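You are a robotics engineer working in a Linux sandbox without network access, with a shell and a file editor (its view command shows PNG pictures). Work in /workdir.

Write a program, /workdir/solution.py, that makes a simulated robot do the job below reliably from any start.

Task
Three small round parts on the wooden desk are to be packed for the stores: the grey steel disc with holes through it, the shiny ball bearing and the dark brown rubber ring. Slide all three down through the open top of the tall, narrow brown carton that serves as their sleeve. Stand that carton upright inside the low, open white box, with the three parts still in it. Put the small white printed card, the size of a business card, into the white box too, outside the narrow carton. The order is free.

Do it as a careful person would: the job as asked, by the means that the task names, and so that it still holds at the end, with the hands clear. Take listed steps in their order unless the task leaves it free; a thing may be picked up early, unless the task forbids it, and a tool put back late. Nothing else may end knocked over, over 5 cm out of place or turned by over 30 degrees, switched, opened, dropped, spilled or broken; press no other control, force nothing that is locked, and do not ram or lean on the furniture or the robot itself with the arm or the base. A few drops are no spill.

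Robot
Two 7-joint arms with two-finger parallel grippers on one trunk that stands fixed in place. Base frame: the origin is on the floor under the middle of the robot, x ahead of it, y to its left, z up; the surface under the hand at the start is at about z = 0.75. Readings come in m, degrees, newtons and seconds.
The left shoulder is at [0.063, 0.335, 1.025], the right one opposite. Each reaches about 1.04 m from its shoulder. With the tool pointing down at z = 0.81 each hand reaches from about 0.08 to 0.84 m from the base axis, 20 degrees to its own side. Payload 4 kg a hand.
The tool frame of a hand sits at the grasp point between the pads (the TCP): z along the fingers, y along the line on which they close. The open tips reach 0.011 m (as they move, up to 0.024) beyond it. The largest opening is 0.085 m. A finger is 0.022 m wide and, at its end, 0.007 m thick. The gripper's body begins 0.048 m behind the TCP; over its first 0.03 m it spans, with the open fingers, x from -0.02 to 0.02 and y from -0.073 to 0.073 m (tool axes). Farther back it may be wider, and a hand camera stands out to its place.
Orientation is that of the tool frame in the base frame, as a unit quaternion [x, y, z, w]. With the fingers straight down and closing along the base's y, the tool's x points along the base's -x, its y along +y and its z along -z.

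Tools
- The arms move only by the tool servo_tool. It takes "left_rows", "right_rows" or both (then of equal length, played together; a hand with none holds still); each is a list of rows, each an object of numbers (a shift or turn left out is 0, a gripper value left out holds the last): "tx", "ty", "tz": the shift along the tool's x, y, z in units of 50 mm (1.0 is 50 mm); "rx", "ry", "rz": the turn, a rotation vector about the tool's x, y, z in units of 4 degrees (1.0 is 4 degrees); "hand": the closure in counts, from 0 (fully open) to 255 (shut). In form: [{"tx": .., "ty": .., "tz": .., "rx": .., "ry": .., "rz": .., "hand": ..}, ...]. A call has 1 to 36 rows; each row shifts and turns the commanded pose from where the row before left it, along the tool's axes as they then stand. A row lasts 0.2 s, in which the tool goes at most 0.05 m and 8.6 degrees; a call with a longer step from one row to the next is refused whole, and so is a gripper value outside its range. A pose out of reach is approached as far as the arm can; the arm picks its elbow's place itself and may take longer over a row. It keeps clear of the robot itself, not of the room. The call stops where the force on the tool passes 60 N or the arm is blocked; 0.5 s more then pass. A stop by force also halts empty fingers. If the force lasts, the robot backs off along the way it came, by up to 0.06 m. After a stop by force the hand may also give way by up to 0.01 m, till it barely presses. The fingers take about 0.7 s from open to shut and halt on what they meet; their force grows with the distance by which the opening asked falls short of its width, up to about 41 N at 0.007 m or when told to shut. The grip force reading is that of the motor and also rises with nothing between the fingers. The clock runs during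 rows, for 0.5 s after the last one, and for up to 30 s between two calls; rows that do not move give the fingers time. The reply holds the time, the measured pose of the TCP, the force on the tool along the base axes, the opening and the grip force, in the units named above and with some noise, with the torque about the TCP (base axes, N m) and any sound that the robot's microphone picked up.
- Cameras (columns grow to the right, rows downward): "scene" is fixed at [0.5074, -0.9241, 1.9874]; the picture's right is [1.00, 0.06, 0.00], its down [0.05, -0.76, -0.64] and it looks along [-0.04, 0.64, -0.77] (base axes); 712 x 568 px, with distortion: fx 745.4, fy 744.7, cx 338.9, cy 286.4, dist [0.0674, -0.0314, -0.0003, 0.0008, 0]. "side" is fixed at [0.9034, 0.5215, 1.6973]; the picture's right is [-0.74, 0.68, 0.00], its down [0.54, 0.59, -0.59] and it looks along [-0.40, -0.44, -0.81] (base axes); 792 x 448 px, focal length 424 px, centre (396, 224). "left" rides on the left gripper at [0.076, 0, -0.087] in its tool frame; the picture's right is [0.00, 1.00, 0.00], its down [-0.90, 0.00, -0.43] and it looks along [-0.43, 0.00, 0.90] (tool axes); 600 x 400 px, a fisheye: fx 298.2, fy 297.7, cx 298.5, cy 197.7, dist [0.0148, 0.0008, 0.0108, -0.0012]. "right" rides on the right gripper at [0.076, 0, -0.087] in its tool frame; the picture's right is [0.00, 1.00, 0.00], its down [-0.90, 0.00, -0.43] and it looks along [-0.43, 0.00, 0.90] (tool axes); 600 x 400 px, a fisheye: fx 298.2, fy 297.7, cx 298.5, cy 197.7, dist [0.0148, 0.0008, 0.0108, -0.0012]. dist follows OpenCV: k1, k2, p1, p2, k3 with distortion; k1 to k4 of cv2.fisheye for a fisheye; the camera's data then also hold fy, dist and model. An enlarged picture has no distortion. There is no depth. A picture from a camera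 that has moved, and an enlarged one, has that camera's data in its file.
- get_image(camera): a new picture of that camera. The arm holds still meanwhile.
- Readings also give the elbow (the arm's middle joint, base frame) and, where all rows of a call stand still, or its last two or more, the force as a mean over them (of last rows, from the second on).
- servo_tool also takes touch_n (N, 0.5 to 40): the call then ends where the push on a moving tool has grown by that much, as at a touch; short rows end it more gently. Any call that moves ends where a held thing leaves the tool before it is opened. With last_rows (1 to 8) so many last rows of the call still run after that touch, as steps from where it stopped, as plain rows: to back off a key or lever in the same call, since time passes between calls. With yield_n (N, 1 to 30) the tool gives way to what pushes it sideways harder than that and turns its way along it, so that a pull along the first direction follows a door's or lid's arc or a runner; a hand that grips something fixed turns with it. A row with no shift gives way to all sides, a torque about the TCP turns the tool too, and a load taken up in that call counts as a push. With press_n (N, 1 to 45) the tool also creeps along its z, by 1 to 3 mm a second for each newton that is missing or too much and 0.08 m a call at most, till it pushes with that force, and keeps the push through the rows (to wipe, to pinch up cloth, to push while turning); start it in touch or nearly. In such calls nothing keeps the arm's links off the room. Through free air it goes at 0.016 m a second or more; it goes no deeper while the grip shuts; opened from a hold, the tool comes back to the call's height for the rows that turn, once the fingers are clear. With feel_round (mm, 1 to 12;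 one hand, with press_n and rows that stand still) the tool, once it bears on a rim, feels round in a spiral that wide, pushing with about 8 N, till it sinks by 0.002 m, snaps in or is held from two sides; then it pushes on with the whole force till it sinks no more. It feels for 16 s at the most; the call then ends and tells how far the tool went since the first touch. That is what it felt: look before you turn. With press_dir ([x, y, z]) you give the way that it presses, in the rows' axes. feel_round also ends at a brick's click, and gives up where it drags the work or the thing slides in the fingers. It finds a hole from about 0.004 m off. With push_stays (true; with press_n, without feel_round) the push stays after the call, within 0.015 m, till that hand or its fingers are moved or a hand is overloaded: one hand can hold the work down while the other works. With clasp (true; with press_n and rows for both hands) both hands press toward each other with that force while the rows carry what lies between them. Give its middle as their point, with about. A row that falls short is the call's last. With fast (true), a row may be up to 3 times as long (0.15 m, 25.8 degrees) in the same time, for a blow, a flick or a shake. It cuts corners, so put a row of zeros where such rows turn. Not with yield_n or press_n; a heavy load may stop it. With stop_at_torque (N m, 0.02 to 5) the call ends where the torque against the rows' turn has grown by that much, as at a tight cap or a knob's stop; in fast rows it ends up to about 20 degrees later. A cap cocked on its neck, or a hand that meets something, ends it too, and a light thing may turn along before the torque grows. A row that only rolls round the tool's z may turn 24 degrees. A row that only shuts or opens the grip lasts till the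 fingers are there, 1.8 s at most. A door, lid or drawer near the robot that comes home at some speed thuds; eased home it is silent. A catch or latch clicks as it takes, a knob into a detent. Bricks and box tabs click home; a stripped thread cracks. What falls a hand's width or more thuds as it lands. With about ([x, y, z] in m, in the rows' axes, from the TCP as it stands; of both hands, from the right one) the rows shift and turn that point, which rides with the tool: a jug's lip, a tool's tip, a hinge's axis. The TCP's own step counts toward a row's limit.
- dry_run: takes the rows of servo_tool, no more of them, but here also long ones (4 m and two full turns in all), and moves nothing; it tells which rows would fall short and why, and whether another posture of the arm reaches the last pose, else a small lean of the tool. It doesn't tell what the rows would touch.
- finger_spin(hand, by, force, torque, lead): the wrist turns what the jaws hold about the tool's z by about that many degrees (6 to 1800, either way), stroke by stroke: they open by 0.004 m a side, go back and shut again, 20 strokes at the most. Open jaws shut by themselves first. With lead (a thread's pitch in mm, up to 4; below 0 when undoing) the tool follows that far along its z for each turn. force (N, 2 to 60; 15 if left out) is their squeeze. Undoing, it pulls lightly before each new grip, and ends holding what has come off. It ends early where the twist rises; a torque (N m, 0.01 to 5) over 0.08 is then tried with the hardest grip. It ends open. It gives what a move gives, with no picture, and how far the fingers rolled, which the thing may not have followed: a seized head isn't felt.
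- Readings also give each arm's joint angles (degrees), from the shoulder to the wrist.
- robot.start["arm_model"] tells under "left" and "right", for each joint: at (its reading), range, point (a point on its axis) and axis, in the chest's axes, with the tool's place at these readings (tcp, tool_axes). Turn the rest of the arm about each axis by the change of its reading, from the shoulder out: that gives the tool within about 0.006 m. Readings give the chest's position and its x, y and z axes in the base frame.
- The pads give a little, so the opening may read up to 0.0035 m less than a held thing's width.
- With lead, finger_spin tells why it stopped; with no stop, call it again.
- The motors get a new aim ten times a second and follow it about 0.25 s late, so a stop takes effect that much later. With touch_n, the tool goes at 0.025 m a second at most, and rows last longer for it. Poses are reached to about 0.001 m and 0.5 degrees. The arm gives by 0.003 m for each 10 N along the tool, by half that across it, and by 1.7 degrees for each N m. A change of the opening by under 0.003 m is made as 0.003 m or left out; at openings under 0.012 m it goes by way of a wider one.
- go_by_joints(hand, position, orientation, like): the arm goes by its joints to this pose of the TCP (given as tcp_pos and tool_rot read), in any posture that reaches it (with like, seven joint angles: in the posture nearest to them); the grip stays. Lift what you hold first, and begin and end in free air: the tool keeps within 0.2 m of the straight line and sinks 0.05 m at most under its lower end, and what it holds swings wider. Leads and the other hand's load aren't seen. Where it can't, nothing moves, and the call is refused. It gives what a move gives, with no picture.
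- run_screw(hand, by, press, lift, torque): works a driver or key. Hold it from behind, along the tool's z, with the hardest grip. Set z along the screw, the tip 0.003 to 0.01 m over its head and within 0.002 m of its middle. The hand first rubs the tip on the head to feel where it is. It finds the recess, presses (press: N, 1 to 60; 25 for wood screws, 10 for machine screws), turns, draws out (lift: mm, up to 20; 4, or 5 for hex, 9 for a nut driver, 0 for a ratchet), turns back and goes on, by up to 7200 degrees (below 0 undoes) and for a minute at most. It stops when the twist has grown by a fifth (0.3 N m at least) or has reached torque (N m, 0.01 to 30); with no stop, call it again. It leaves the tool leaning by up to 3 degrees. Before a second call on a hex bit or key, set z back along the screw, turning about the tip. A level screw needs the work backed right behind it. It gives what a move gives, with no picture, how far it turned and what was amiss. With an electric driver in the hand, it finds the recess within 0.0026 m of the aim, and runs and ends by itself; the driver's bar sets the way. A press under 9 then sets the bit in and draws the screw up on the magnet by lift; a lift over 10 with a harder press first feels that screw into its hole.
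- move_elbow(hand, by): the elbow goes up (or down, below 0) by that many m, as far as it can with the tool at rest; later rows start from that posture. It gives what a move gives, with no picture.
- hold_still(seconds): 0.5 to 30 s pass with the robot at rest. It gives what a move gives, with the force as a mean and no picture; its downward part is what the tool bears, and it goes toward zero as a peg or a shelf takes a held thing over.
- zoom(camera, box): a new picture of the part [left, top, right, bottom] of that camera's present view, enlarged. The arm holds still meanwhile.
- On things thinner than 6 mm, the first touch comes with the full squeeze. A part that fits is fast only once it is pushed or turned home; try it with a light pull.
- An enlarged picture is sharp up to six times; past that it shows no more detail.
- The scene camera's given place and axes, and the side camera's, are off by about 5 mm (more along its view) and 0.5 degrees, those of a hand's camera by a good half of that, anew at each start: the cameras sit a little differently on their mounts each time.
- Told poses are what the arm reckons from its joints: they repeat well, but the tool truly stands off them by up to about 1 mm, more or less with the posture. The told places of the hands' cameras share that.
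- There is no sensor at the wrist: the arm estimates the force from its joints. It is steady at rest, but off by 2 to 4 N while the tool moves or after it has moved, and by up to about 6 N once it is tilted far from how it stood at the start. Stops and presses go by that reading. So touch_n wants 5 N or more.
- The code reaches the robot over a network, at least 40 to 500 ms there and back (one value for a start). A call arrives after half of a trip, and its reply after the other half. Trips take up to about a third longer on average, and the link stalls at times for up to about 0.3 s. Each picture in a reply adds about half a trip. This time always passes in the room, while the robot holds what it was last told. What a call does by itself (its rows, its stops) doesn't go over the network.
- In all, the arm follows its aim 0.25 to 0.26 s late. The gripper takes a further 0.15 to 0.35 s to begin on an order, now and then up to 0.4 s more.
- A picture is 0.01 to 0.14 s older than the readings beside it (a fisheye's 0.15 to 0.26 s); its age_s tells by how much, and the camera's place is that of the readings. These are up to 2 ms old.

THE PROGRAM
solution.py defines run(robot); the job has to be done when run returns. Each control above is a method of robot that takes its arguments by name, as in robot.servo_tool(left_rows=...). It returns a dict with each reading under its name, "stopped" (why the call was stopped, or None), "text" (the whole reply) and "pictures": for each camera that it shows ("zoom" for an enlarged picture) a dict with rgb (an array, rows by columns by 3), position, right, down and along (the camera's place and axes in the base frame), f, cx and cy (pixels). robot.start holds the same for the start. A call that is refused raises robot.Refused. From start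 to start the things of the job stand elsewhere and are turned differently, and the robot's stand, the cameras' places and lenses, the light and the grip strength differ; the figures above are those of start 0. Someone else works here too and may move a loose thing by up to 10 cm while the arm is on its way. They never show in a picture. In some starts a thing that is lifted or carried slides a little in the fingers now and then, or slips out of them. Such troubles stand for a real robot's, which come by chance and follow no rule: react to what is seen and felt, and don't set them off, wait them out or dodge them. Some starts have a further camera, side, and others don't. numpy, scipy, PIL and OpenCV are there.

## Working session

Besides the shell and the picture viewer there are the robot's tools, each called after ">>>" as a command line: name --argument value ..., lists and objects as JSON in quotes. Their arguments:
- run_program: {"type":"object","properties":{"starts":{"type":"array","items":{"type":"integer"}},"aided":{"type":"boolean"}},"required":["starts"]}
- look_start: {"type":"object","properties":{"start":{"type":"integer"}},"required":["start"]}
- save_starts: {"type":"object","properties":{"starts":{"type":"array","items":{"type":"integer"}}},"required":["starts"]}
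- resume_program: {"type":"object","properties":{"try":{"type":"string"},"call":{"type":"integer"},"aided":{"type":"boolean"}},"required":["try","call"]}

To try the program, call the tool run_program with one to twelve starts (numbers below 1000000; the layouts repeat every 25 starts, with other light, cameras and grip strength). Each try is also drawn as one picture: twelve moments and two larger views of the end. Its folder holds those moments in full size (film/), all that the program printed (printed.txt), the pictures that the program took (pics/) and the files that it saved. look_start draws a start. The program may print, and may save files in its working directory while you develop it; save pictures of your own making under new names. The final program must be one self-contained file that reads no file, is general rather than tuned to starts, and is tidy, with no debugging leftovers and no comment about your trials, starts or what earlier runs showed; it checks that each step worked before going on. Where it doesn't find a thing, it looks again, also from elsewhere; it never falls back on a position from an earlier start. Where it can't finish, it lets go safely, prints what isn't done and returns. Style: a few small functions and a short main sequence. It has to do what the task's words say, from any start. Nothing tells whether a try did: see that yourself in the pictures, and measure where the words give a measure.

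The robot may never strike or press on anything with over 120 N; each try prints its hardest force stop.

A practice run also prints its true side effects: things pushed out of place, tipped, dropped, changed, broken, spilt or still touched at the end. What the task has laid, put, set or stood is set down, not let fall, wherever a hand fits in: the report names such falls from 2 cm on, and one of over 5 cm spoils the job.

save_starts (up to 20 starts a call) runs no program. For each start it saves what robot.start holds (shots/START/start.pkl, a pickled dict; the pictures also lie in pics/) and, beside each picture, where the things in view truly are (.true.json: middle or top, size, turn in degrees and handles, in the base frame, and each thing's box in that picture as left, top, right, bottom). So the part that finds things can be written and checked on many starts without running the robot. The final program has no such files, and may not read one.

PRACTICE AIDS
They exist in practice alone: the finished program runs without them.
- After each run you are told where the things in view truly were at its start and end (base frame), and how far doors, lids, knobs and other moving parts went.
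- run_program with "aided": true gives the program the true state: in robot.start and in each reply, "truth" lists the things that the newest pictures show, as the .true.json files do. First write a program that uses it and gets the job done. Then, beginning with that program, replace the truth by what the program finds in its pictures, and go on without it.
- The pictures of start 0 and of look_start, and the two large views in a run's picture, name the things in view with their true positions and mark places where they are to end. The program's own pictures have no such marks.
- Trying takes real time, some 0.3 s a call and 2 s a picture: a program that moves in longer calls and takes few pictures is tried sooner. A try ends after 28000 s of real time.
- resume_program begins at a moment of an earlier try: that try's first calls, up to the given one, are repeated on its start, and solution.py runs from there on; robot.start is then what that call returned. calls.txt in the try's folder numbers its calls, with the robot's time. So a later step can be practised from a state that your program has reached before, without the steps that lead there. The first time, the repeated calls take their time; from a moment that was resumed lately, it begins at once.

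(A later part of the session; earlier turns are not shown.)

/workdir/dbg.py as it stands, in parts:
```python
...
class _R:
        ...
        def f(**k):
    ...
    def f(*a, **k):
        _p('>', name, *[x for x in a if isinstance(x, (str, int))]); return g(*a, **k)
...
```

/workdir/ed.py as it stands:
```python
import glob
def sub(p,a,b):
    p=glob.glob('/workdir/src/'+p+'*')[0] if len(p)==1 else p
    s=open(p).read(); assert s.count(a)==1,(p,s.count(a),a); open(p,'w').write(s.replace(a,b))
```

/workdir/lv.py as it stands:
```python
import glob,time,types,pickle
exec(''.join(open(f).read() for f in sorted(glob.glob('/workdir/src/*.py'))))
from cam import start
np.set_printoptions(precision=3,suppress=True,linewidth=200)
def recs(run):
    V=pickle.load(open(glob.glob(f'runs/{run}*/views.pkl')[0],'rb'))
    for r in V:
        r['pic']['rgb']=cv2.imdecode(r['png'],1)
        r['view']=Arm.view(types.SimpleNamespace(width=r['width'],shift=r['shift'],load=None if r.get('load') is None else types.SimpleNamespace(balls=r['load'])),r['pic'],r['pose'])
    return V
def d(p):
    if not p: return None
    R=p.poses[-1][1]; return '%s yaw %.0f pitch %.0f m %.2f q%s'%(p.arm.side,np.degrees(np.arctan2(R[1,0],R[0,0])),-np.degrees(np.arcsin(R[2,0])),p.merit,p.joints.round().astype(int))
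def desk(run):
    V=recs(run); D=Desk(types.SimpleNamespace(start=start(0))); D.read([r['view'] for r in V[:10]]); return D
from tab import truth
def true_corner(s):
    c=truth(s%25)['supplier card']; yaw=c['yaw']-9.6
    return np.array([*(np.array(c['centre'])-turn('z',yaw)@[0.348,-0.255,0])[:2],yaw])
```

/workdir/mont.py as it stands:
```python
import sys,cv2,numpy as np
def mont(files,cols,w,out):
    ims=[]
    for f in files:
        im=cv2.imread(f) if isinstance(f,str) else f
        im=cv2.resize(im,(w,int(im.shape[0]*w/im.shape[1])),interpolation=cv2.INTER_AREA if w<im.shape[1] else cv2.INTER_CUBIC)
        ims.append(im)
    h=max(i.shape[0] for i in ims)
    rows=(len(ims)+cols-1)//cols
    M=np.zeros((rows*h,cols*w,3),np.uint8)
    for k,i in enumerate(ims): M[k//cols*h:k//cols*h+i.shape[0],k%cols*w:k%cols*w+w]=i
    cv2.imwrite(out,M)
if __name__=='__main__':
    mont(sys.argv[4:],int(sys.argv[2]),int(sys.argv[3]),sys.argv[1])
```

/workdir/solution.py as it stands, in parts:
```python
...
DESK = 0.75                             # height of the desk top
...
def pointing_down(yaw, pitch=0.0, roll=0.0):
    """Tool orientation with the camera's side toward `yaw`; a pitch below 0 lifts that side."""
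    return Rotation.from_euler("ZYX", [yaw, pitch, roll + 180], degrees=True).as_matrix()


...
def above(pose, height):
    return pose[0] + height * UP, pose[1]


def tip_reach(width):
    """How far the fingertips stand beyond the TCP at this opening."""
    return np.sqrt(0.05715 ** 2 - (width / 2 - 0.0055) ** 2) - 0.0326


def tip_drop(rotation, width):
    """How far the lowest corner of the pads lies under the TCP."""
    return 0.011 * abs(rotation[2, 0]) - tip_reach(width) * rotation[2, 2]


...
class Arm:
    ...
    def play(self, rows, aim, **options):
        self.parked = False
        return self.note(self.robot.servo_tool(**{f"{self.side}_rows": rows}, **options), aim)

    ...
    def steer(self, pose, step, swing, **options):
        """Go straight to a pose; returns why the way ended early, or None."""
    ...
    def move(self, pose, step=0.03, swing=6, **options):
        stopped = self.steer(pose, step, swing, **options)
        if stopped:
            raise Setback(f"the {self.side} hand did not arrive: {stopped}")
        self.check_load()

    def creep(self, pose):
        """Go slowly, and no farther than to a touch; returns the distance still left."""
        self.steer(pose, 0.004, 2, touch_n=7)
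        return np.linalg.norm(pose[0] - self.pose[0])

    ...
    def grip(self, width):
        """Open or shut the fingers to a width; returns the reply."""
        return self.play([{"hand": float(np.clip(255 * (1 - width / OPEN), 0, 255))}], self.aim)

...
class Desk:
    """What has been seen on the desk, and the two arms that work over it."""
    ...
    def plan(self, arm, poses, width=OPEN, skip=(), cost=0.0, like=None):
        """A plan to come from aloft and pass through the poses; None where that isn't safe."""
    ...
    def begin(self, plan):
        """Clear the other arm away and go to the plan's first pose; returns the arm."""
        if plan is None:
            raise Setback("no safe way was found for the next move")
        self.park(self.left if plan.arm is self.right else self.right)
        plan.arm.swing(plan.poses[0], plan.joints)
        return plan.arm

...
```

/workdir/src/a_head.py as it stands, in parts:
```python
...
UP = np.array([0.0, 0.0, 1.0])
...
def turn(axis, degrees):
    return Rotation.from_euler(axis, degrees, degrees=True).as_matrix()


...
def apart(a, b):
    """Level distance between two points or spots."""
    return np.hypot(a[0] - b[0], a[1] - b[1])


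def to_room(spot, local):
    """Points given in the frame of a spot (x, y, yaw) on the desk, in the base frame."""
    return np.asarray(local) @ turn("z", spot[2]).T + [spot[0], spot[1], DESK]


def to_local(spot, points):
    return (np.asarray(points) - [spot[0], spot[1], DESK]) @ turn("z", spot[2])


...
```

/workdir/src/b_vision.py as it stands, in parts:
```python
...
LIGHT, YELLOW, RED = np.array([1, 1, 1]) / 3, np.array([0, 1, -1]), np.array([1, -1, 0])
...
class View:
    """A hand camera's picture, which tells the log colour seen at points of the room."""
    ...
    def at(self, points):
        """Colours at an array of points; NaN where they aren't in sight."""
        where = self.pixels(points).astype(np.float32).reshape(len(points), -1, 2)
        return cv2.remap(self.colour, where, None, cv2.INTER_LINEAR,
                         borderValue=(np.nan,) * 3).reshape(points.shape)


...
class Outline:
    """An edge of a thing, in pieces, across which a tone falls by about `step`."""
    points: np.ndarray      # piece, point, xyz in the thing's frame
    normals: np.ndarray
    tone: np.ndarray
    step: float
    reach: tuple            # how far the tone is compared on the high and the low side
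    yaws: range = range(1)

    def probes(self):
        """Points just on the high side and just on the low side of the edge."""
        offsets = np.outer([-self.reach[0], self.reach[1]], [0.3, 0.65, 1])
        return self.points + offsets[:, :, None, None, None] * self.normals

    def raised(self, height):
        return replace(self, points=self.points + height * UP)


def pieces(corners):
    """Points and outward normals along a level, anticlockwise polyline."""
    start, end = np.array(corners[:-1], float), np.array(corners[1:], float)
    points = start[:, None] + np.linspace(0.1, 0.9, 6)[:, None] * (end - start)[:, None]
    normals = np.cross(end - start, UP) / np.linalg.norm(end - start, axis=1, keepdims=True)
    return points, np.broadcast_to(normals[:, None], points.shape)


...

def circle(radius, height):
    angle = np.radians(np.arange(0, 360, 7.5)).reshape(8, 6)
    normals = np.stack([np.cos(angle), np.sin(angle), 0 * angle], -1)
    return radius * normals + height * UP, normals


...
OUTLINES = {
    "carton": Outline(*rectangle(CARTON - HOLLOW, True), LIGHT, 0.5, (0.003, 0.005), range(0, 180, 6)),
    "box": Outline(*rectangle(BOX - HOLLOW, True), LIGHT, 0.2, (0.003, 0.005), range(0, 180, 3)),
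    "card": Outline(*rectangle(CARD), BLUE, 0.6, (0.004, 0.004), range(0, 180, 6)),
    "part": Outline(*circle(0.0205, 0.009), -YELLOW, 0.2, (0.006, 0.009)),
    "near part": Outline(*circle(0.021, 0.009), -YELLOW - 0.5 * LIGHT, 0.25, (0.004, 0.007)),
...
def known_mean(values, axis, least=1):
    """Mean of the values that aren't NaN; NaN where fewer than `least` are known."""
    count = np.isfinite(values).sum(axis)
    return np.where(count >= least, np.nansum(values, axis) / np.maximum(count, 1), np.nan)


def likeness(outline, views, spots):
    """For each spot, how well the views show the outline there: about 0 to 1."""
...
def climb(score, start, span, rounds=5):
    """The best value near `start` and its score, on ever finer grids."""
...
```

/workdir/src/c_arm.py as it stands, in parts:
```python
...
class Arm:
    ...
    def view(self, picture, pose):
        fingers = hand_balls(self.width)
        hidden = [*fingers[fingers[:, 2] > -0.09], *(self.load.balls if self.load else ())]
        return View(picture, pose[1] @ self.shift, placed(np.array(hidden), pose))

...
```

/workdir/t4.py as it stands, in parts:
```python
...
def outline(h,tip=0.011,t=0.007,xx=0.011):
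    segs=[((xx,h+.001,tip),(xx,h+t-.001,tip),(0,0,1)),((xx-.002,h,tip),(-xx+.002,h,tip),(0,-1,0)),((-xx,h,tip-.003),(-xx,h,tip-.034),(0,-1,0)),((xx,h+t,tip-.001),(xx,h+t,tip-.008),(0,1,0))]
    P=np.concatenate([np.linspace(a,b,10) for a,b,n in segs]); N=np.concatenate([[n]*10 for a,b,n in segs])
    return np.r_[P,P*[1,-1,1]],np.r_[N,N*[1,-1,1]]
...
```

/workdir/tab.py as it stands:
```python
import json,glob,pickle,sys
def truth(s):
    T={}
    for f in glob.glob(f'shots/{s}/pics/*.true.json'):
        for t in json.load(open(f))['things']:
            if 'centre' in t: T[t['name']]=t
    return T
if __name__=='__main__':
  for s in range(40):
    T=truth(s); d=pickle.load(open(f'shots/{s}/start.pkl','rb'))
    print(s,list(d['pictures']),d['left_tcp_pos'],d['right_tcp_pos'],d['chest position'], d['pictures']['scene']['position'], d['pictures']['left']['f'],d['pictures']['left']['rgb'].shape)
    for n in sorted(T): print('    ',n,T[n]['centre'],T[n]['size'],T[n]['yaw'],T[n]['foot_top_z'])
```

View /workdir/v/a.jpg

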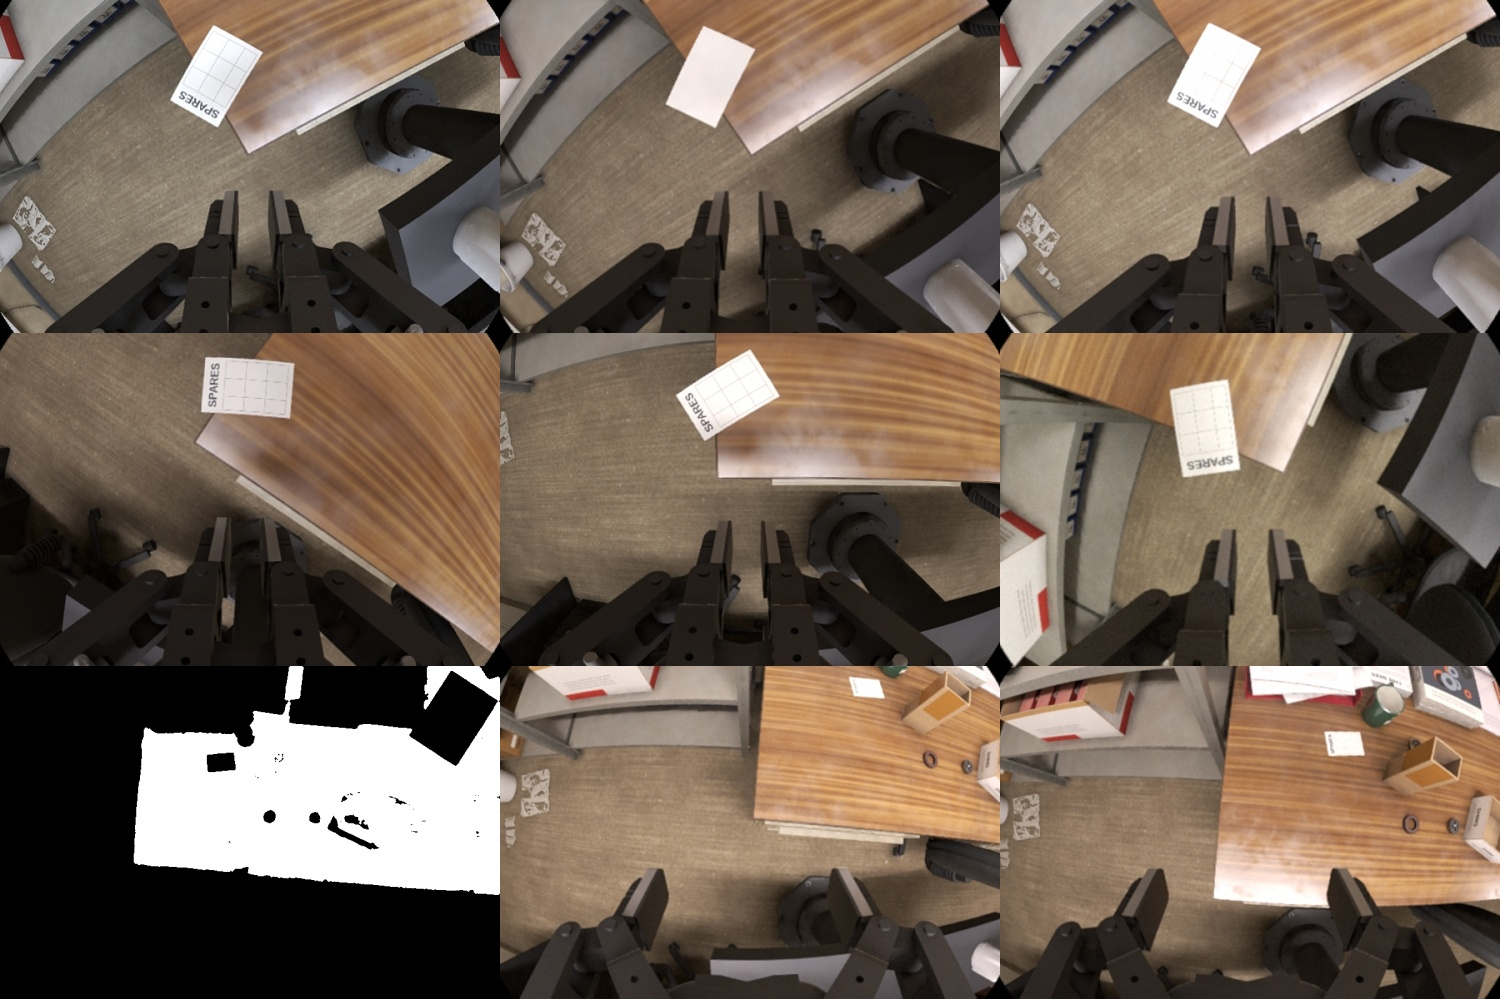

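```bash
cd /workdir && python3 - <<'E'
from ed import sub
sub('b','''    """An edge of a thing, in pieces, across which a tone falls by about `step`."""''','''    """An edge of a thing, in pieces, across which a tone (None: any) falls by about `step`."""''')
sub('b','''        tone = view.at(points) @ outline.tone
        fall = np.tanh((tone[:, 0] - tone[:, 1]).mean(1) / outline.step)
        piece = known_mean(fall, 2, 3)
''','''        colour = view.at(points)
        change = (colour[:, 0] - colour[:, 1]).mean(1)
        tone = outline.tone
        if tone is None:
            tone = known_mean(change, 2)[:, :, None]
            tone /= np.linalg.norm(tone, axis=-1, keepdims=True) + 1e-9
        piece = known_mean(np.tanh((change * tone).sum(-1) / outline.step), 2, 3)
''')
sub('b','''    "near part": Outline(*circle(0.021, 0.009), -YELLOW - 0.5 * LIGHT, 0.25, (0.004, 0.007)),
''','''    **{name: Outline(*circle(*size), None, 0.35, (0.002, 0.002)) for name, size in PARTS.items()},
    "edge": Outline(*pieces([(x, 0, 0) for x in np.linspace(0.005, 0.23, 12)]), None, 0.35, (0.002, 0.002)),
''')
sub('a','''WALL = ''','''PARTS = {"disc": (0.019, 0.014), "bearing": (0.02, 0.012), "ring": (0.022, 0.009)}  # radius, height
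WALL = ''')
sub('b','''def bare_wood(views):''','''def comb(outline, view, rough, spans):
    """The best fit of a sharp outline within spans of x, y and yaw, and its likeness."""
    def score(spots):
        return likeness(outline, [view], spots)

    tried = rough + np.array(list(product(*[np.linspace(-s, s, 27) if s else [0] for s in spans])))
    return climb(score, tried[np.argmax(score(tried))], np.divide(spans, 13), 3)


def bare_wood(views):''')
E
cat > t12.py <<'E'
from lv import *
import os,sys
for dd in sorted(glob.glob('runs/'+sys.argv[1]+'*')):
    run=os.path.basename(dd); s=int(run.split('start')[1]); V=recs(run); T=true_corner(s); print(run,[(r['shift']*1000).round(1) for r in (V[0],V[5])])
    e=lambda c:np.r_[to_local(T,to_room(c,[0.085,0,0]))[1]*1000,c[2]-T[2]].round(1)
    o=[];n=0
    for r in V:
        if 'pick_part' in r['stack'] and n<5:
            n+=1
            t=min([r['truth'][n] for n in ('threading die','ball bearing','oil seal')],key=lambda t:apart(t['centre'],r['pose'][0])); sp=np.array([*t['centre'][:2],0])
            F={n:comb(OUTLINES[n],r['view'],sp+[.003,-.002,0],(.014,.014,0)) for n in PARTS}; b=max(F,key=lambda n:F[n][1])
            R=r['pose'][1]; yaw=np.degrees(np.arctan2(R[1,0],R[0,0]))
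            fa=max(comb(OUTLINES[n],r['view'],sp+turn('z',yaw)@[.0,dy,0],(.014,.014,0))[1] for n in PARTS for dy in (.03,-.06))
            print('   ',r['side'][0],t['name'][-4:],b,[round(float(f[1]),2) for f in F.values()],'false %.2f'%fa,'err',((F[b][0]-sp)@turn('z',yaw)*1000)[:2].round(1),'yaw %.0f pitch %.0f'%(yaw,-np.degrees(np.arcsin(R[2,0]))))
        if 'sight_card' in r['stack'] and apart(r['truth']['supplier card']['centre'],T)<0.17:
            v=View(r['pic'],r['pose'][1]@r['shift'],[(*r['truth']['supplier card']['centre'],0.052)])
            c2,sc=comb(OUTLINES['edge'],v,T,(0,.013,2)); o.append('%s %s %.2f'%(r['side'][0],e(c2),sc))
    print('   ',*o[:6])
E
python3 t12.py 012
```

```text
012_start50 [array([ 1.2, -3.4, -1.6]), array([-0.8,  0.4, -2.4])]
    r ring disc [0.82, 0.75, 0.59] false 0.26 err [-0.4  3.1] yaw -120 pitch 10
    r seal bearing [0.84, 0.89, 0.83] false 0.22 err [3.  5.3] yaw -30 pitch 10
    l  die disc [0.85, 0.84, 0.51] false 0.20 err [-1.3  0.6] yaw 60 pitch 10
    l [-4.8 -0. ] 0.77 l [-18.1  -2.3] 0.00 l [ 8.4 -1.1] 0.08
012_start52 [array([ 1.2, -1.8, -0. ]), array([ 2. ,  5.1, -0.2])]
    l  die disc [0.94, 0.86, 0.59] false 0.18 err [1.8 0.3] yaw 180 pitch 10
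    r  die disc [0.73, 0.71, 0.43] false 0.24 err [-0.2  0.3] yaw 30 pitch -10
    r seal bearing [0.7, 0.72, 0.66] false 0.18 err [ 1.6 -3.6] yaw 165 pitch -0
    l  die disc [0.8, 0.74, 0.53] false 0.22 err [ 1.5 -0.1] yaw -150 pitch 10
    l  die disc [0.85, 0.81, 0.49] false 0.23 err [ 0.5 -0.7] yaw -60 pitch -10
   
012_start53 [array([ 1.2,  2.6, -0.3]), array([ 2.8, -0.6, -3. ])]
    l seal bearing [0.74, 0.79, 0.77] false 0.24 err [3.1 1.4] yaw 135 pitch 20
    l ring disc [0.73, 0.62, 0.51] false 0.16 err [ 3.4 -0.9] yaw 120 pitch 10
    l seal ring [0.54, 0.61, 0.64] false 0.35 err [-2.  -0.6] yaw -165 pitch 30
    l  die disc [0.71, 0.63, 0.44] false 0.27 err [ 0.2 -0.8] yaw 120 pitch 20
    l [ 9.1 -0.9] 0.09 l [-18.1  -2.3] 0.00 l [-4.  -0.4] 0.82 l [-18.1  -2.3] 0.00 l [-2.1 -0.2] 0.65 l [-2.9 -0.1] 0.86
012_start54 [array([ 0.7, -1.5,  5.8]), array([-0. ,  1.7, -1.8])]
    r seal bearing [0.83, 0.86, 0.77] false 0.32 err [ 4. -1.] yaw -90 pitch 10
    r  die disc [0.7, 0.67, 0.49] false 0.23 err [0.5 0. ] yaw -105 pitch 20
    l ring bearing [0.88, 0.89, 0.71] false 0.22 err [1.  0.2] yaw 45 pitch 10
    l [-3.5  0.2] 0.73 l [10.6  1.8] 0.07 l [11.   1.4] 0.08
012_start55 [array([ 1.2,  0.2, -2.6]), array([-1. ,  2.4, -2.2])]
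    r seal bearing [0.82, 0.83, 0.73] false 0.18 err [ 5.2 -3.3] yaw -120 pitch 10
    r  die disc [0.85, 0.82, 0.63] false 0.29 err [ 0.6 -1.3] yaw -120 pitch 0
    r ring disc [0.75, 0.73, 0.56] false 0.31 err [ 1.8 -2.1] yaw -105 pitch 30
    r [-3.4 -0.2] 0.75 r [-3. -0.] 0.85 r [-3.3 -0.1] 0.73 r [-3.3 -0.2] 0.75 r [-3.5 -0.2] 0.72 r [-3.4 -0.3] 0.74
012_start56 [array([ 2.1,  0.9, -4.4]), array([ 0.8,  4.3, -1. ])]
    l  die disc [0.91, 0.83, 0.57] false 0.22 err [ 1.3 -0.4] yaw 180 pitch 10
    l  die disc [0.81, 0.76, 0.57] false 0.31 err [ 1.2 -0.6] yaw -150 pitch 10
    l seal ring [0.86, 0.86, 0.86] false 0.27 err [ 1.8 -0. ] yaw -105 pitch 0
    l ring bearing [0.92, 0.94, 0.61] false 0.20 err [ 0.1 -0.3] yaw -180 pitch 30
    l [-6.5  1. ] 0.74 l [-18.1  -2.3] 0.00
012_start57 [array([-0.7, -2.5,  8.1]), array([-1.4,  0.6, -2.4])]
    l ring disc [0.81, 0.78, 0.56] false 0.17 err [3.4 1. ] yaw -135 pitch 10
    r seal ring [0.71, 0.7, 0.78] false 0.16 err [-1.1 -0.6] yaw 150 pitch 10
    l  die disc [0.93, 0.91, 0.64] false 0.25 err [ 0.2 -0.3] yaw 15 pitch 10
    l  die disc [0.91, 0.91, 0.65] false 0.28 err [-0.  -0.4] yaw 30 pitch 10
    l [-0.8 -0.4] 0.53 l [-0.9 -0.3] 0.85 l [-0.9 -0.3] 0.87
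012_start58 [array([ 0.4,  1.4, -0.3]), array([-0.5,  0.1, -2. ])]
    l  die disc [0.94, 0.86, 0.62] false 0.22 err [0.4 0.7] yaw -150 pitch 10
    l  die disc [0.83, 0.78, 0.56] false 0.29 err [0.5 0.6] yaw -135 pitch 10
    l seal disc [0.79, 0.76, 0.71] false 0.22 err [ 7.7 -0.8] yaw -165 pitch 10
    l  die disc [0.83, 0.79, 0.58] false 0.30 err [0.6 0.3] yaw -135 pitch 10
    l  die disc [0.94, 0.87, 0.62] false 0.20 err [0.3 0.9] yaw -150 pitch 10
   
```

```bash
cd /workdir && cat > t13.py <<'E'
from lv import *
import os,sys
from mont import mont
IM={}; H=[]
for dd in sorted(glob.glob('runs/01[12]*')):
    run=os.path.basename(dd); V=recs(run)
    for r in V:
        if 'pick_part' in r['stack']:
            t=min([r['truth'][n] for n in ('threading die','ball bearing','oil seal')],key=lambda t:apart(t['centre'],r['pose'][0]))
            h={'threading die':.014,'ball bearing':.012,'oil seal':.009}[t['name']]
            R=r['pose'][1]; yaw=np.degrees(np.arctan2(R[1,0],R[0,0]))
            g=np.stack(np.meshgrid(np.arange(.032,-.032,-.00025),np.arange(.032,-.032,-.00025),[h],indexing='ij'),-1)[:,:,0]
            im=np.uint8(np.clip(np.nan_to_num(np.exp(r['view'].at(to_room([*t['centre'][:2],yaw],g)))-15),0,255))[...,::-1].copy()
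            for k in range(-5,6): cv2.circle(im,(128+20*k,128),1,(0,255,0),-1)
            IM.setdefault(t['name'],[]).append(im)
mont(sum([v[:6] for v in IM.values()],[]),6,256,'v/a.jpg')
E
python3 t13.py
```

```text
(no output)
```

View /workdir/v/a.jpg

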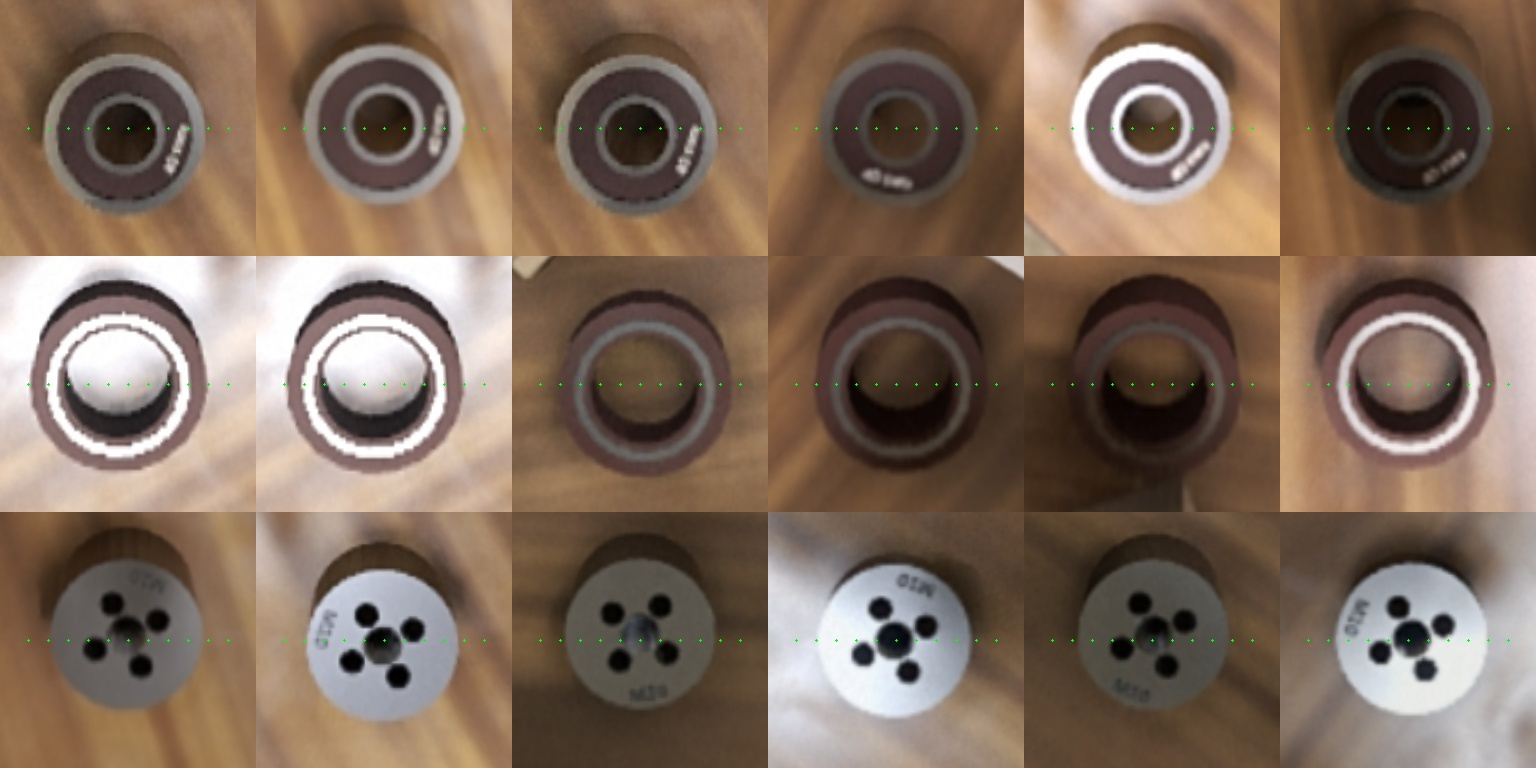

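```bash
cd /workdir && python3 - <<'E'
from ed import sub
sub('b','''def circle(radius, height):
    angle = np.radians(np.arange(0, 360, 7.5)).reshape(8, 6)
    normals = np.stack([np.cos(angle), np.sin(angle), 0 * angle], -1)
    return radius * normals + height * UP, normals
''','''def circles(*sizes):
    """Circles given as (radius, height of the half toward +x, height of the other half)."""
    angle = np.radians(np.arange(0, 360, 7.5)).reshape(8, 6)
    normals = np.stack([np.cos(angle), np.sin(angle), 0 * angle], -1)
    points = [radius * normals + np.where(normals[..., :1] > 0, near, far) * UP
              for radius, near, far in sizes]
    return np.concatenate(points), np.concatenate([normals] * len(sizes))
''')
sub('b','circle(0.0205, 0.009)','circles((0.0205, 0.009, 0.009))')
sub('b','''    **{name: Outline(*circle(*size), None, 0.35, (0.002, 0.002)) for name, size in PARTS.items()},
    "edge": Outline(*pieces([(x, 0, 0) for x in np.linspace(0.005, 0.23, 12)]), None, 0.35, (0.002, 0.002)),
''','''    "disc": Outline(*circles((0.019, 0.014, 0.014))),
    "bearing": Outline(*circles((0.02, 0.012, 0.012), (0.0168, 0.012, 0.012))),
    "ring": Outline(*circles((0.0215, 0, 0.009), (0.0138, 0.009, 0))),
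    "edge": Outline(*np.delete(pieces([(x, 0, 0) for x in np.arange(0.003, 0.21, 0.012)]), range(3, 11), 1)),
''')
sub('b','''    tone: np.ndarray
    step: float
    reach: tuple            # how far the tone is compared on the high and the low side
''','''    tone: np.ndarray = None
    step: float = 0.35
    reach: tuple = (0.002, 0.002)   # how far the tone is compared on the high and the low side
''')
sub('a','''PARTS = {"disc": (0.019, 0.014), "bearing": (0.02, 0.012), "ring": (0.022, 0.009)}  # radius, height''','''PARTS = {"disc": (0.038, 0.014), "bearing": (0.04, 0.012), "ring": (0.044, 0.009)}''')
sub('t12.py',"sp=np.array([*t['centre'][:2],0])","R=r['pose'][1]; yaw=np.degrees(np.arctan2(R[1,0],R[0,0])); sp=np.array([*t['centre'][:2],yaw])")
sub('t12.py',"key=lambda n:F[n][1])","key=lambda n:F[n][1]-0.15*(n=='disc'))")
sub('t12.py',"v=View(r['pic'],r['pose'][1]@r['shift'],[(*r['truth']['supplier card']['centre'],0.052)])","v=r['view']")
sub('t12.py',"n<5","n<4")
E
python3 t12.py 012
```

```text
012_start50 [array([ 1.2, -3.4, -1.6]), array([-0.8,  0.4, -2.4])]
    r ring bearing [0.82, 0.83, 0.45] false 0.35 err [-1.8  0.9] yaw -120 pitch 10
    r seal bearing [0.86, 0.84, 0.81] false 0.22 err [2.  0.4] yaw -30 pitch 10
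    l  die disc [0.86, 0.45, 0.38] false 0.20 err [-1.2  0.5] yaw 60 pitch 10
    l [-5.1  0.2] 0.76 l [-18.1  -2.3] 0.00 l [-4.7  0.2] 0.86
012_start52 [array([ 1.2, -1.8, -0. ]), array([ 2. ,  5.1, -0.2])]
    l  die disc [0.94, 0.42, 0.34] false 0.18 err [1.8 0.3] yaw 180 pitch 10
    r  die disc [0.74, 0.34, 0.33] false 0.25 err [-0.2  0.3] yaw 30 pitch -10
    r seal ring [0.67, 0.64, 0.69] false 0.18 err [-1.  -0.6] yaw 165 pitch -0
    l  die disc [0.8, 0.36, 0.34] false 0.21 err [ 1.5 -0.1] yaw -150 pitch 10
   
012_start53 [array([ 1.2,  2.6, -0.3]), array([ 2.8, -0.6, -3. ])]
    l seal ring [0.74, 0.67, 0.75] false 0.24 err [ 0.4 -0.6] yaw 135 pitch 20
    l ring bearing [0.71, 0.72, 0.42] false 0.18 err [-0.  -0.3] yaw 120 pitch 10
    l seal ring [0.64, 0.56, 0.58] false 0.33 err [-1.4  0.2] yaw -165 pitch 30
    l  die disc [0.67, 0.39, 0.3] false 0.22 err [ 0.2 -1. ] yaw 120 pitch 20
    l [-2.6  0.3] 0.75 l [11.2  1.8] 0.06 l [-4.  -0.4] 0.78 l [-3.4 -0.2] 0.83 l [-2.3  0.2] 0.69 l [-3.1 -0.1] 0.81
012_start54 [array([ 0.7, -1.5,  5.8]), array([-0. ,  1.7, -1.8])]
    r seal bearing [0.83, 0.86, 0.68] false 0.27 err [ 4.2 -1. ] yaw -90 pitch 10
    r  die disc [0.7, 0.41, 0.34] false 0.25 err [0.5 0. ] yaw -105 pitch 20
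    l ring bearing [0.88, 0.93, 0.65] false 0.22 err [0.9 0.1] yaw 45 pitch 10
    l [-2.3  0.5] 0.73 l [-2.9  0.3] 0.83 l [-3.1  0.5] 0.84
012_start55 [array([ 1.2,  0.2, -2.6]), array([-1. ,  2.4, -2.2])]
    r seal bearing [0.82, 0.75, 0.66] false 0.20 err [ 1.7 -3. ] yaw -120 pitch 10
    r  die disc [0.84, 0.4, 0.37] false 0.29 err [ 0.7 -1.3] yaw -120 pitch 0
    r ring bearing [0.73, 0.82, 0.49] false 0.27 err [ 0.9 -1.3] yaw -105 pitch 30
    r [-2.4  0.6] 0.70 r [-3.  -0.1] 0.80 r [-3.2 -0.1] 0.75 r [-3.4 -0.1] 0.74 r [-3.5 -0.2] 0.70 r [-3.6 -0.2] 0.73
012_start56 [array([ 2.1,  0.9, -4.4]), array([ 0.8,  4.3, -1. ])]
    l  die disc [0.91, 0.39, 0.35] false 0.22 err [ 1.3 -0.4] yaw 180 pitch 10
    l  die disc [0.82, 0.39, 0.33] false 0.25 err [ 1.1 -0.4] yaw -150 pitch 10
    l seal bearing [0.85, 0.8, 0.79] false 0.23 err [2.7 1.8] yaw -105 pitch 0
    l ring bearing [0.92, 0.96, 0.42] false 0.18 err [-0.  -0.3] yaw -180 pitch 30
    l [-18.1  -2.3] 0.00 l [-18.1  -2.3] 0.00
012_start57 [array([-0.7, -2.5,  8.1]), array([-1.4,  0.6, -2.4])]
    l ring bearing [0.81, 0.84, 0.48] false 0.18 err [-0.   0.2] yaw -135 pitch 10
    r seal ring [0.72, 0.67, 0.77] false 0.18 err [-0.  -0.3] yaw 150 pitch 10
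    l  die disc [0.92, 0.41, 0.36] false 0.20 err [ 0.2 -0.3] yaw 15 pitch 10
    l  die disc [0.91, 0.47, 0.42] false 0.26 err [-0.  -0.4] yaw 30 pitch 10
    l [-0.6  0.4] 0.71 l [-0.7 -0.5] 0.83 l [-0.6 -0.5] 0.82
012_start58 [array([ 0.4,  1.4, -0.3]), array([-0.5,  0.1, -2. ])]
    l  die disc [0.94, 0.38, 0.33] false 0.27 err [0.4 0.7] yaw -150 pitch 10
    l  die disc [0.83, 0.36, 0.32] false 0.29 err [0.5 0.6] yaw -135 pitch 10
    l seal bearing [0.77, 0.75, 0.73] false 0.24 err [ 2.2 -1.4] yaw -165 pitch 10
    l  die disc [0.83, 0.38, 0.31] false 0.31 err [0.6 0.3] yaw -135 pitch 10
   
```

```bash
cd /workdir && python3 - <<'E'
from ed import sub
sub('b','(0.0168, 0.012, 0.012))','(0.0168, 0.012, 0.012), (0.0103, 0.012, 0.012))')
E
python3 t12.py 012 | grep -E "^    . (seal|ring)" | cut -c1-70
cat > x2.py <<'E'

def run(robot):
    np.set_printoptions(precision=1,suppress=True)
    desk=Desk(robot); arm=desk.right
    def tr():
        r=arm.play([{}],arm.aim); return [t for t in r['truth'] if t['name']=='oil seal'][0],r
    first=True
    for pitch,clear,xo,w in ((0,1.5,0,35),(0,0.3,0,35),(0,0.3,0,28),(0,.3,0,20),(10,0.3,0,35),(10,0.3,4,35),(20,0.3,0,35),(20,0.3,5,35),(20,0.3,5,39),(20,.3,5,28),(30,.3,6,35),(30,.3,8,35),(-20,.3,-6,35),(20,-1,5,35)):
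        t,r=tr(); R=pointing_down(0,pitch)
        pad=R@[xo/1000,0,tip_reach(0.04)]
        pose=np.array([*(t['centre']-pad)[:2],DESK+clear/1000+tip_drop(R,0.038)]),R
        if first: desk.begin(desk.plan(arm,[pose])); first=False
        arm.grip(0.064); arm.move(above(pose,0.03)); arm.creep(pose); z0=arm.pose[0][2]
        g=arm.grip(w/1000); z1=arm.pose[0][2]; o=(g['right_width'],g['right_finger_force'],g['right_ft_force'][2])
        st=arm.steer(above(pose,0.03),0.01,3); t,r=tr()
        print(pitch,clear,xo,w,'dz %.1f %.1f'%((z0-pose[0][2])*1000,(z1-z0)*1000),o,(st or '')[30:55],arm.width,arm.squeeze,(t['centre']-arm.pose[0])@arm.pose[1]*1000,t['tilt'])
        arm.steer(above(pose,0.002),0.01,3); arm.steer(above(pose,0.002),0.01,3); arm.grip(0.064); arm.steer(above(pose,0.03),0.01,3)
E
cat src/[a-d]*.py x2.py > solution.py
```

```text
    r ring bearing [0.82, 0.87, 0.45] false 0.35 err [-1.8  0.9] yaw -
    r seal ring [0.86, 0.75, 0.81] false 0.22 err [-1.   2.6] yaw -30 
    r seal ring [0.67, 0.61, 0.69] false 0.18 err [-1.  -0.6] yaw 165 
    l seal ring [0.74, 0.65, 0.75] false 0.24 err [ 0.4 -0.6] yaw 135 
    l ring bearing [0.71, 0.66, 0.42] false 0.18 err [ 0.2 -0.5] yaw 1
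    l seal bearing [0.64, 0.59, 0.58] false 0.33 err [ 8.2 -0.8] yaw -
    r seal bearing [0.83, 0.77, 0.68] false 0.27 err [ 4.2 -1. ] yaw -
    l ring bearing [0.88, 0.95, 0.65] false 0.22 err [0.9 0.3] yaw 45 
    r seal bearing [0.82, 0.69, 0.66] false 0.20 err [7.1 0.3] yaw -12
    r ring bearing [0.73, 0.82, 0.49] false 0.27 err [ 1.  -1.1] yaw -
    l seal ring [0.85, 0.78, 0.79] false 0.23 err [ 0.1 -1.5] yaw -105
    l ring bearing [0.92, 0.95, 0.42] false 0.18 err [ 0.2 -0.2] yaw -
    l ring bearing [0.81, 0.87, 0.48] false 0.24 err [-0.2  0.2] yaw -
    r seal ring [0.72, 0.6, 0.77] false 0.18 err [-0.  -0.3] yaw 150 p
    l seal ring [0.77, 0.66, 0.73] false 0.24 err [0.1 1.6] yaw -165 p
```

>>> run_program --starts '[54]' --aided true

```text
start 54: the program ran to its end; ended at 219 s after 156 calls; force stops 0; side effects: none; picture: runs/013_start54/film.png
truly, at the start (base frame, m): threading die middle [0.644, 0.199, 0.757], turned -35.0 degrees; narrow carton middle [0.662, -0.068, 0.835], turned 176.0 degrees; ball bearing middle [0.432, 0.079, 0.756], turned 1.0 degrees; oil seal middle [0.497, -0.111, 0.754], turned -70.0 degrees; small white box top [0.632, -0.331, 0.754], turned 105.0 degrees; supplier card middle [0.725, 0.288, 0.75], turned 11.0 degrees; small white box middle [0.632, -0.331, 0.785], turned 105.0 degrees
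truly, at the end (base frame, m): threading die middle [0.644, 0.199, 0.757], turned -35.0 degrees; narrow carton middle [0.664, -0.069, 0.835], turned -179.0 degrees; ball bearing middle [0.432, 0.079, 0.756], turned 1.0 degrees; oil seal middle [0.495, -0.111, 0.754], turned -75.0 degrees; small white box top [0.632, -0.331, 0.754], turned 105.0 degrees; supplier card middle [0.725, 0.288, 0.75], turned 11.0 degrees; small white box middle [0.632, -0.331, 0.785], turned 105.0 degrees; desk chair seat middle [0.423, -0.241, 0.599], turned to -0.0 degrees (shut -170.0, open 170.0)
truly, parts that move: desk chair seat turns from -170 (shut) to 170 (open) degrees: -0 at the start, -0 to -0 on the way, -0 at the end
0 1.5 0 35 dz -0.3 0.5 (0.0353, 3.6, 2.8)  0.0353 2.3 [ 0.3 -0.1 19.8] 0
0 0.3 0 35 dz -1.0 0.9 (0.036, 2.2, 2.6)  0.036 2.5 [ 0.2  0.5 18.6] 0
0 0.3 0 28 dz -1.4 1.9 (0.0295, 8.0, 3.3)  0.0292 6.5 [ 0.  -0.1 19.7] 0
0 0.3 0 20 dz -1.3 1.8 (0.0252, 16.8, 3.6)  0.0248 16.0 [ 0.1 -0.2 19.3] 0
10 0.3 0 35 dz -1.5 1.4 (0.0346, 2.9, 3.7)  0.0338 2.8 [ 0.3  0.1 20.8] 0
10 0.3 4 35 dz -1.6 1.3 (0.0367, 2.0, 5.3)  the held thing left the  0.0356 2.5 [ 3.1 -0.1 19.4] 0
20 0.3 0 35 dz -0.1 1.0 (0.0356, 2.6, 3.4)  0.0356 2.2 [-0.4 -0.4 23.9] 0
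20 0.3 5 35 dz 0.3 1.0 (0.0353, 3.3, 5.5)  0.0349 2.9 [ 5.3 -0.2 22. ] 0
20 0.3 5 39 dz 0.7 0.4 (0.0396, 1.5, 1.5)  0.0392 1.1 [ 5.1  0.2 23.6] 0
20 0.3 5 28 dz 0.4 1.0 (0.0299, 6.5, 4.5)  0.0299 5.7 [ 4.3 -0.1 22.6] 0
30 0.3 6 35 dz 0.1 0.4 (0.0356, 2.3, 1.2)  0.0356 2.0 [ 4.9 -0.5 21.8] 0
30 0.3 8 35 dz 0.3 0.7 (0.0356, 2.7, 3.1)  0.0356 1.9 [ 6.7  0.2 22.2] 0
-20 0.3 -6 35 dz 1.0 0.2 (0.0356, 2.4, 0.9)  0.0356 2.6 [-6.1  0.4 21.4] 0
20 -1 5 35 dz 0.7 1.0 (0.0349, 3.2, 2.5)  0.0349 2.2 [ 3.4 -0.2 21. ] 0
```

```bash
cd /workdir && cat > t14.py <<'E'
from lv import *
import os,sys
p,n=circles((0.0168, 0.012, 0.012), (0.0103, 0.012, 0.012)); n=n.copy(); n[:8]*=-1
O=dict(disc=OUTLINES['disc'],b3=OUTLINES['bearing'],bs=Outline(p,n,LIGHT,0.25,(.002,.002)),r2=OUTLINES['ring'],r4=replace(OUTLINES['ring'],reach=(.004,.004)))
p,n=circles((0.0215, 0, 0.009), (0.0138, 0.009, 0)); n=n.copy(); n[8:]*=-1
O['rs']=Outline(p,n,-YELLOW-LIGHT,0.35,(.002,.002))
O['rs2']=Outline(p,n,-YELLOW-LIGHT,0.35,(.0012,.002))
print(list(O)); L=[]
for dd in sorted(glob.glob('runs/01[12]*')):
    run=os.path.basename(dd); V=recs(run); k=0
    for r in V:
        if 'pick_part' in r['stack']:
            t=min([r['truth'][n] for n in ('threading die','ball bearing','oil seal')],key=lambda t:apart(t['centre'],r['pose'][0])); R=r['pose'][1]; yaw=np.degrees(np.arctan2(R[1,0],R[0,0])); sp=np.array([*t['centre'][:2],yaw])
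            k+='die' in t['name']
            if 'die' in t['name'] and k>1: continue
            F={n:comb(o,r['view'],sp+[.003,-.002,0],(.014,.014,0)) for n,o in O.items()}
            L.append(t['name'][:4]+' '+' '.join('%.2f/%4.1f'%(f[1],apart(f[0],sp)*1000) for f in F.values()))
print(*sorted(L),sep='\n')
E
python3 t14.py
```

```text
['disc', 'b3', 'bs', 'r2', 'r4', 'rs', 'rs2']
ball 0.71/ 3.4 0.66/ 0.5 0.61/ 0.4 0.42/ 1.6 0.57/ 0.6 0.10/ 2.3 0.10/ 5.5
ball 0.73/ 3.2 0.82/ 1.5 0.79/ 1.5 0.49/ 1.9 0.65/ 0.6 0.07/10.6 0.05/10.7
ball 0.79/ 3.0 0.87/ 1.6 0.91/ 1.8 0.46/ 0.6 0.62/ 1.3 0.07/ 7.1 0.05/ 8.1
ball 0.81/ 3.5 0.87/ 0.3 0.89/ 0.3 0.48/ 1.0 0.61/ 1.8 0.05/ 6.8 0.06/ 6.8
ball 0.82/ 1.3 0.87/ 2.0 0.90/ 2.0 0.45/ 7.8 0.62/ 2.5 0.07/ 7.6 0.04/ 8.0
ball 0.85/ 4.7 0.93/ 0.9 0.96/ 0.9 0.51/ 3.1 0.62/ 2.4 0.08/ 8.7 0.07/ 8.9
ball 0.88/ 4.9 0.95/ 0.9 0.98/ 0.8 0.65/ 0.8 0.66/ 1.7 0.08/ 6.8 0.07/ 7.7
ball 0.92/ 1.9 0.95/ 0.3 0.93/ 0.5 0.42/ 1.4 0.56/ 0.8 0.13/ 6.0 0.09/ 6.4
oil  0.64/11.4 0.59/ 8.3 0.15/12.5 0.58/ 1.4 0.62/ 3.5 0.24/ 2.1 0.28/ 1.9
oil  0.67/ 6.3 0.61/ 4.2 0.03/13.0 0.69/ 1.2 0.75/ 2.9 0.28/ 2.5 0.41/ 2.3
oil  0.72/ 0.5 0.60/ 5.2 0.05/14.2 0.77/ 0.3 0.79/ 1.3 0.33/ 1.7 0.44/ 1.4
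oil  0.74/ 1.4 0.65/ 6.3 0.07/11.2 0.75/ 0.7 0.78/ 1.5 0.21/ 7.5 0.23/ 1.8
oil  0.77/ 4.9 0.66/ 6.4 0.06/13.1 0.73/ 1.6 0.72/ 1.4 0.19/ 9.0 0.35/ 1.2
oil  0.82/ 6.6 0.69/ 7.1 0.04/17.9 0.66/ 3.4 0.79/ 2.8 0.26/ 6.9 0.27/ 1.0
oil  0.83/ 4.1 0.77/ 4.3 0.04/15.0 0.68/ 1.4 0.75/ 4.4 0.29/ 6.7 0.32/ 0.2
oil  0.85/ 0.2 0.78/ 4.6 0.05/12.6 0.79/ 1.5 0.84/ 2.7 0.24/ 9.3 0.20/ 9.6
oil  0.86/ 2.4 0.75/ 5.2 0.05/15.0 0.81/ 2.7 0.78/ 2.8 0.71/ 2.6 0.82/ 2.3
oil  0.88/ 4.6 0.74/ 5.4 0.02/ 9.9 0.80/ 1.9 0.78/ 3.1 0.71/ 2.6 0.82/ 2.4
thre 0.67/ 1.0 0.38/ 7.6 0.21/10.8 0.30/11.4 0.51/ 5.0 0.11/ 4.6 0.09/ 4.2
thre 0.70/ 0.5 0.42/10.1 0.18/11.9 0.34/ 5.5 0.57/ 2.5 0.14/ 5.5 0.12/ 5.5
thre 0.74/ 1.5 0.39/11.1 0.24/12.8 0.41/ 5.9 0.61/ 2.4 0.13/ 6.8 0.11/ 7.7
thre 0.84/ 1.4 0.40/ 0.8 0.16/ 9.4 0.37/ 5.6 0.54/ 2.8 0.05/12.9 0.05/12.7
thre 0.86/ 1.3 0.46/ 7.3 0.28/10.0 0.38/ 1.5 0.61/ 0.7 0.13/ 3.8 0.11/ 3.7
thre 0.91/ 1.4 0.43/10.7 0.16/10.1 0.35/ 2.4 0.61/ 2.9 0.02/17.8 0.05/ 1.8
thre 0.92/ 0.4 0.46/10.2 0.15/11.8 0.36/ 4.1 0.65/ 2.5 0.07/ 6.3 0.07/ 2.7
thre 0.94/ 0.8 0.38/ 8.1 0.12/11.9 0.33/ 6.1 0.57/ 4.3 0.09/15.7 0.08/16.3
thre 0.94/ 1.9 0.40/ 8.9 0.13/10.9 0.34/ 5.3 0.53/ 1.4 0.07/13.7 0.07/14.3
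```

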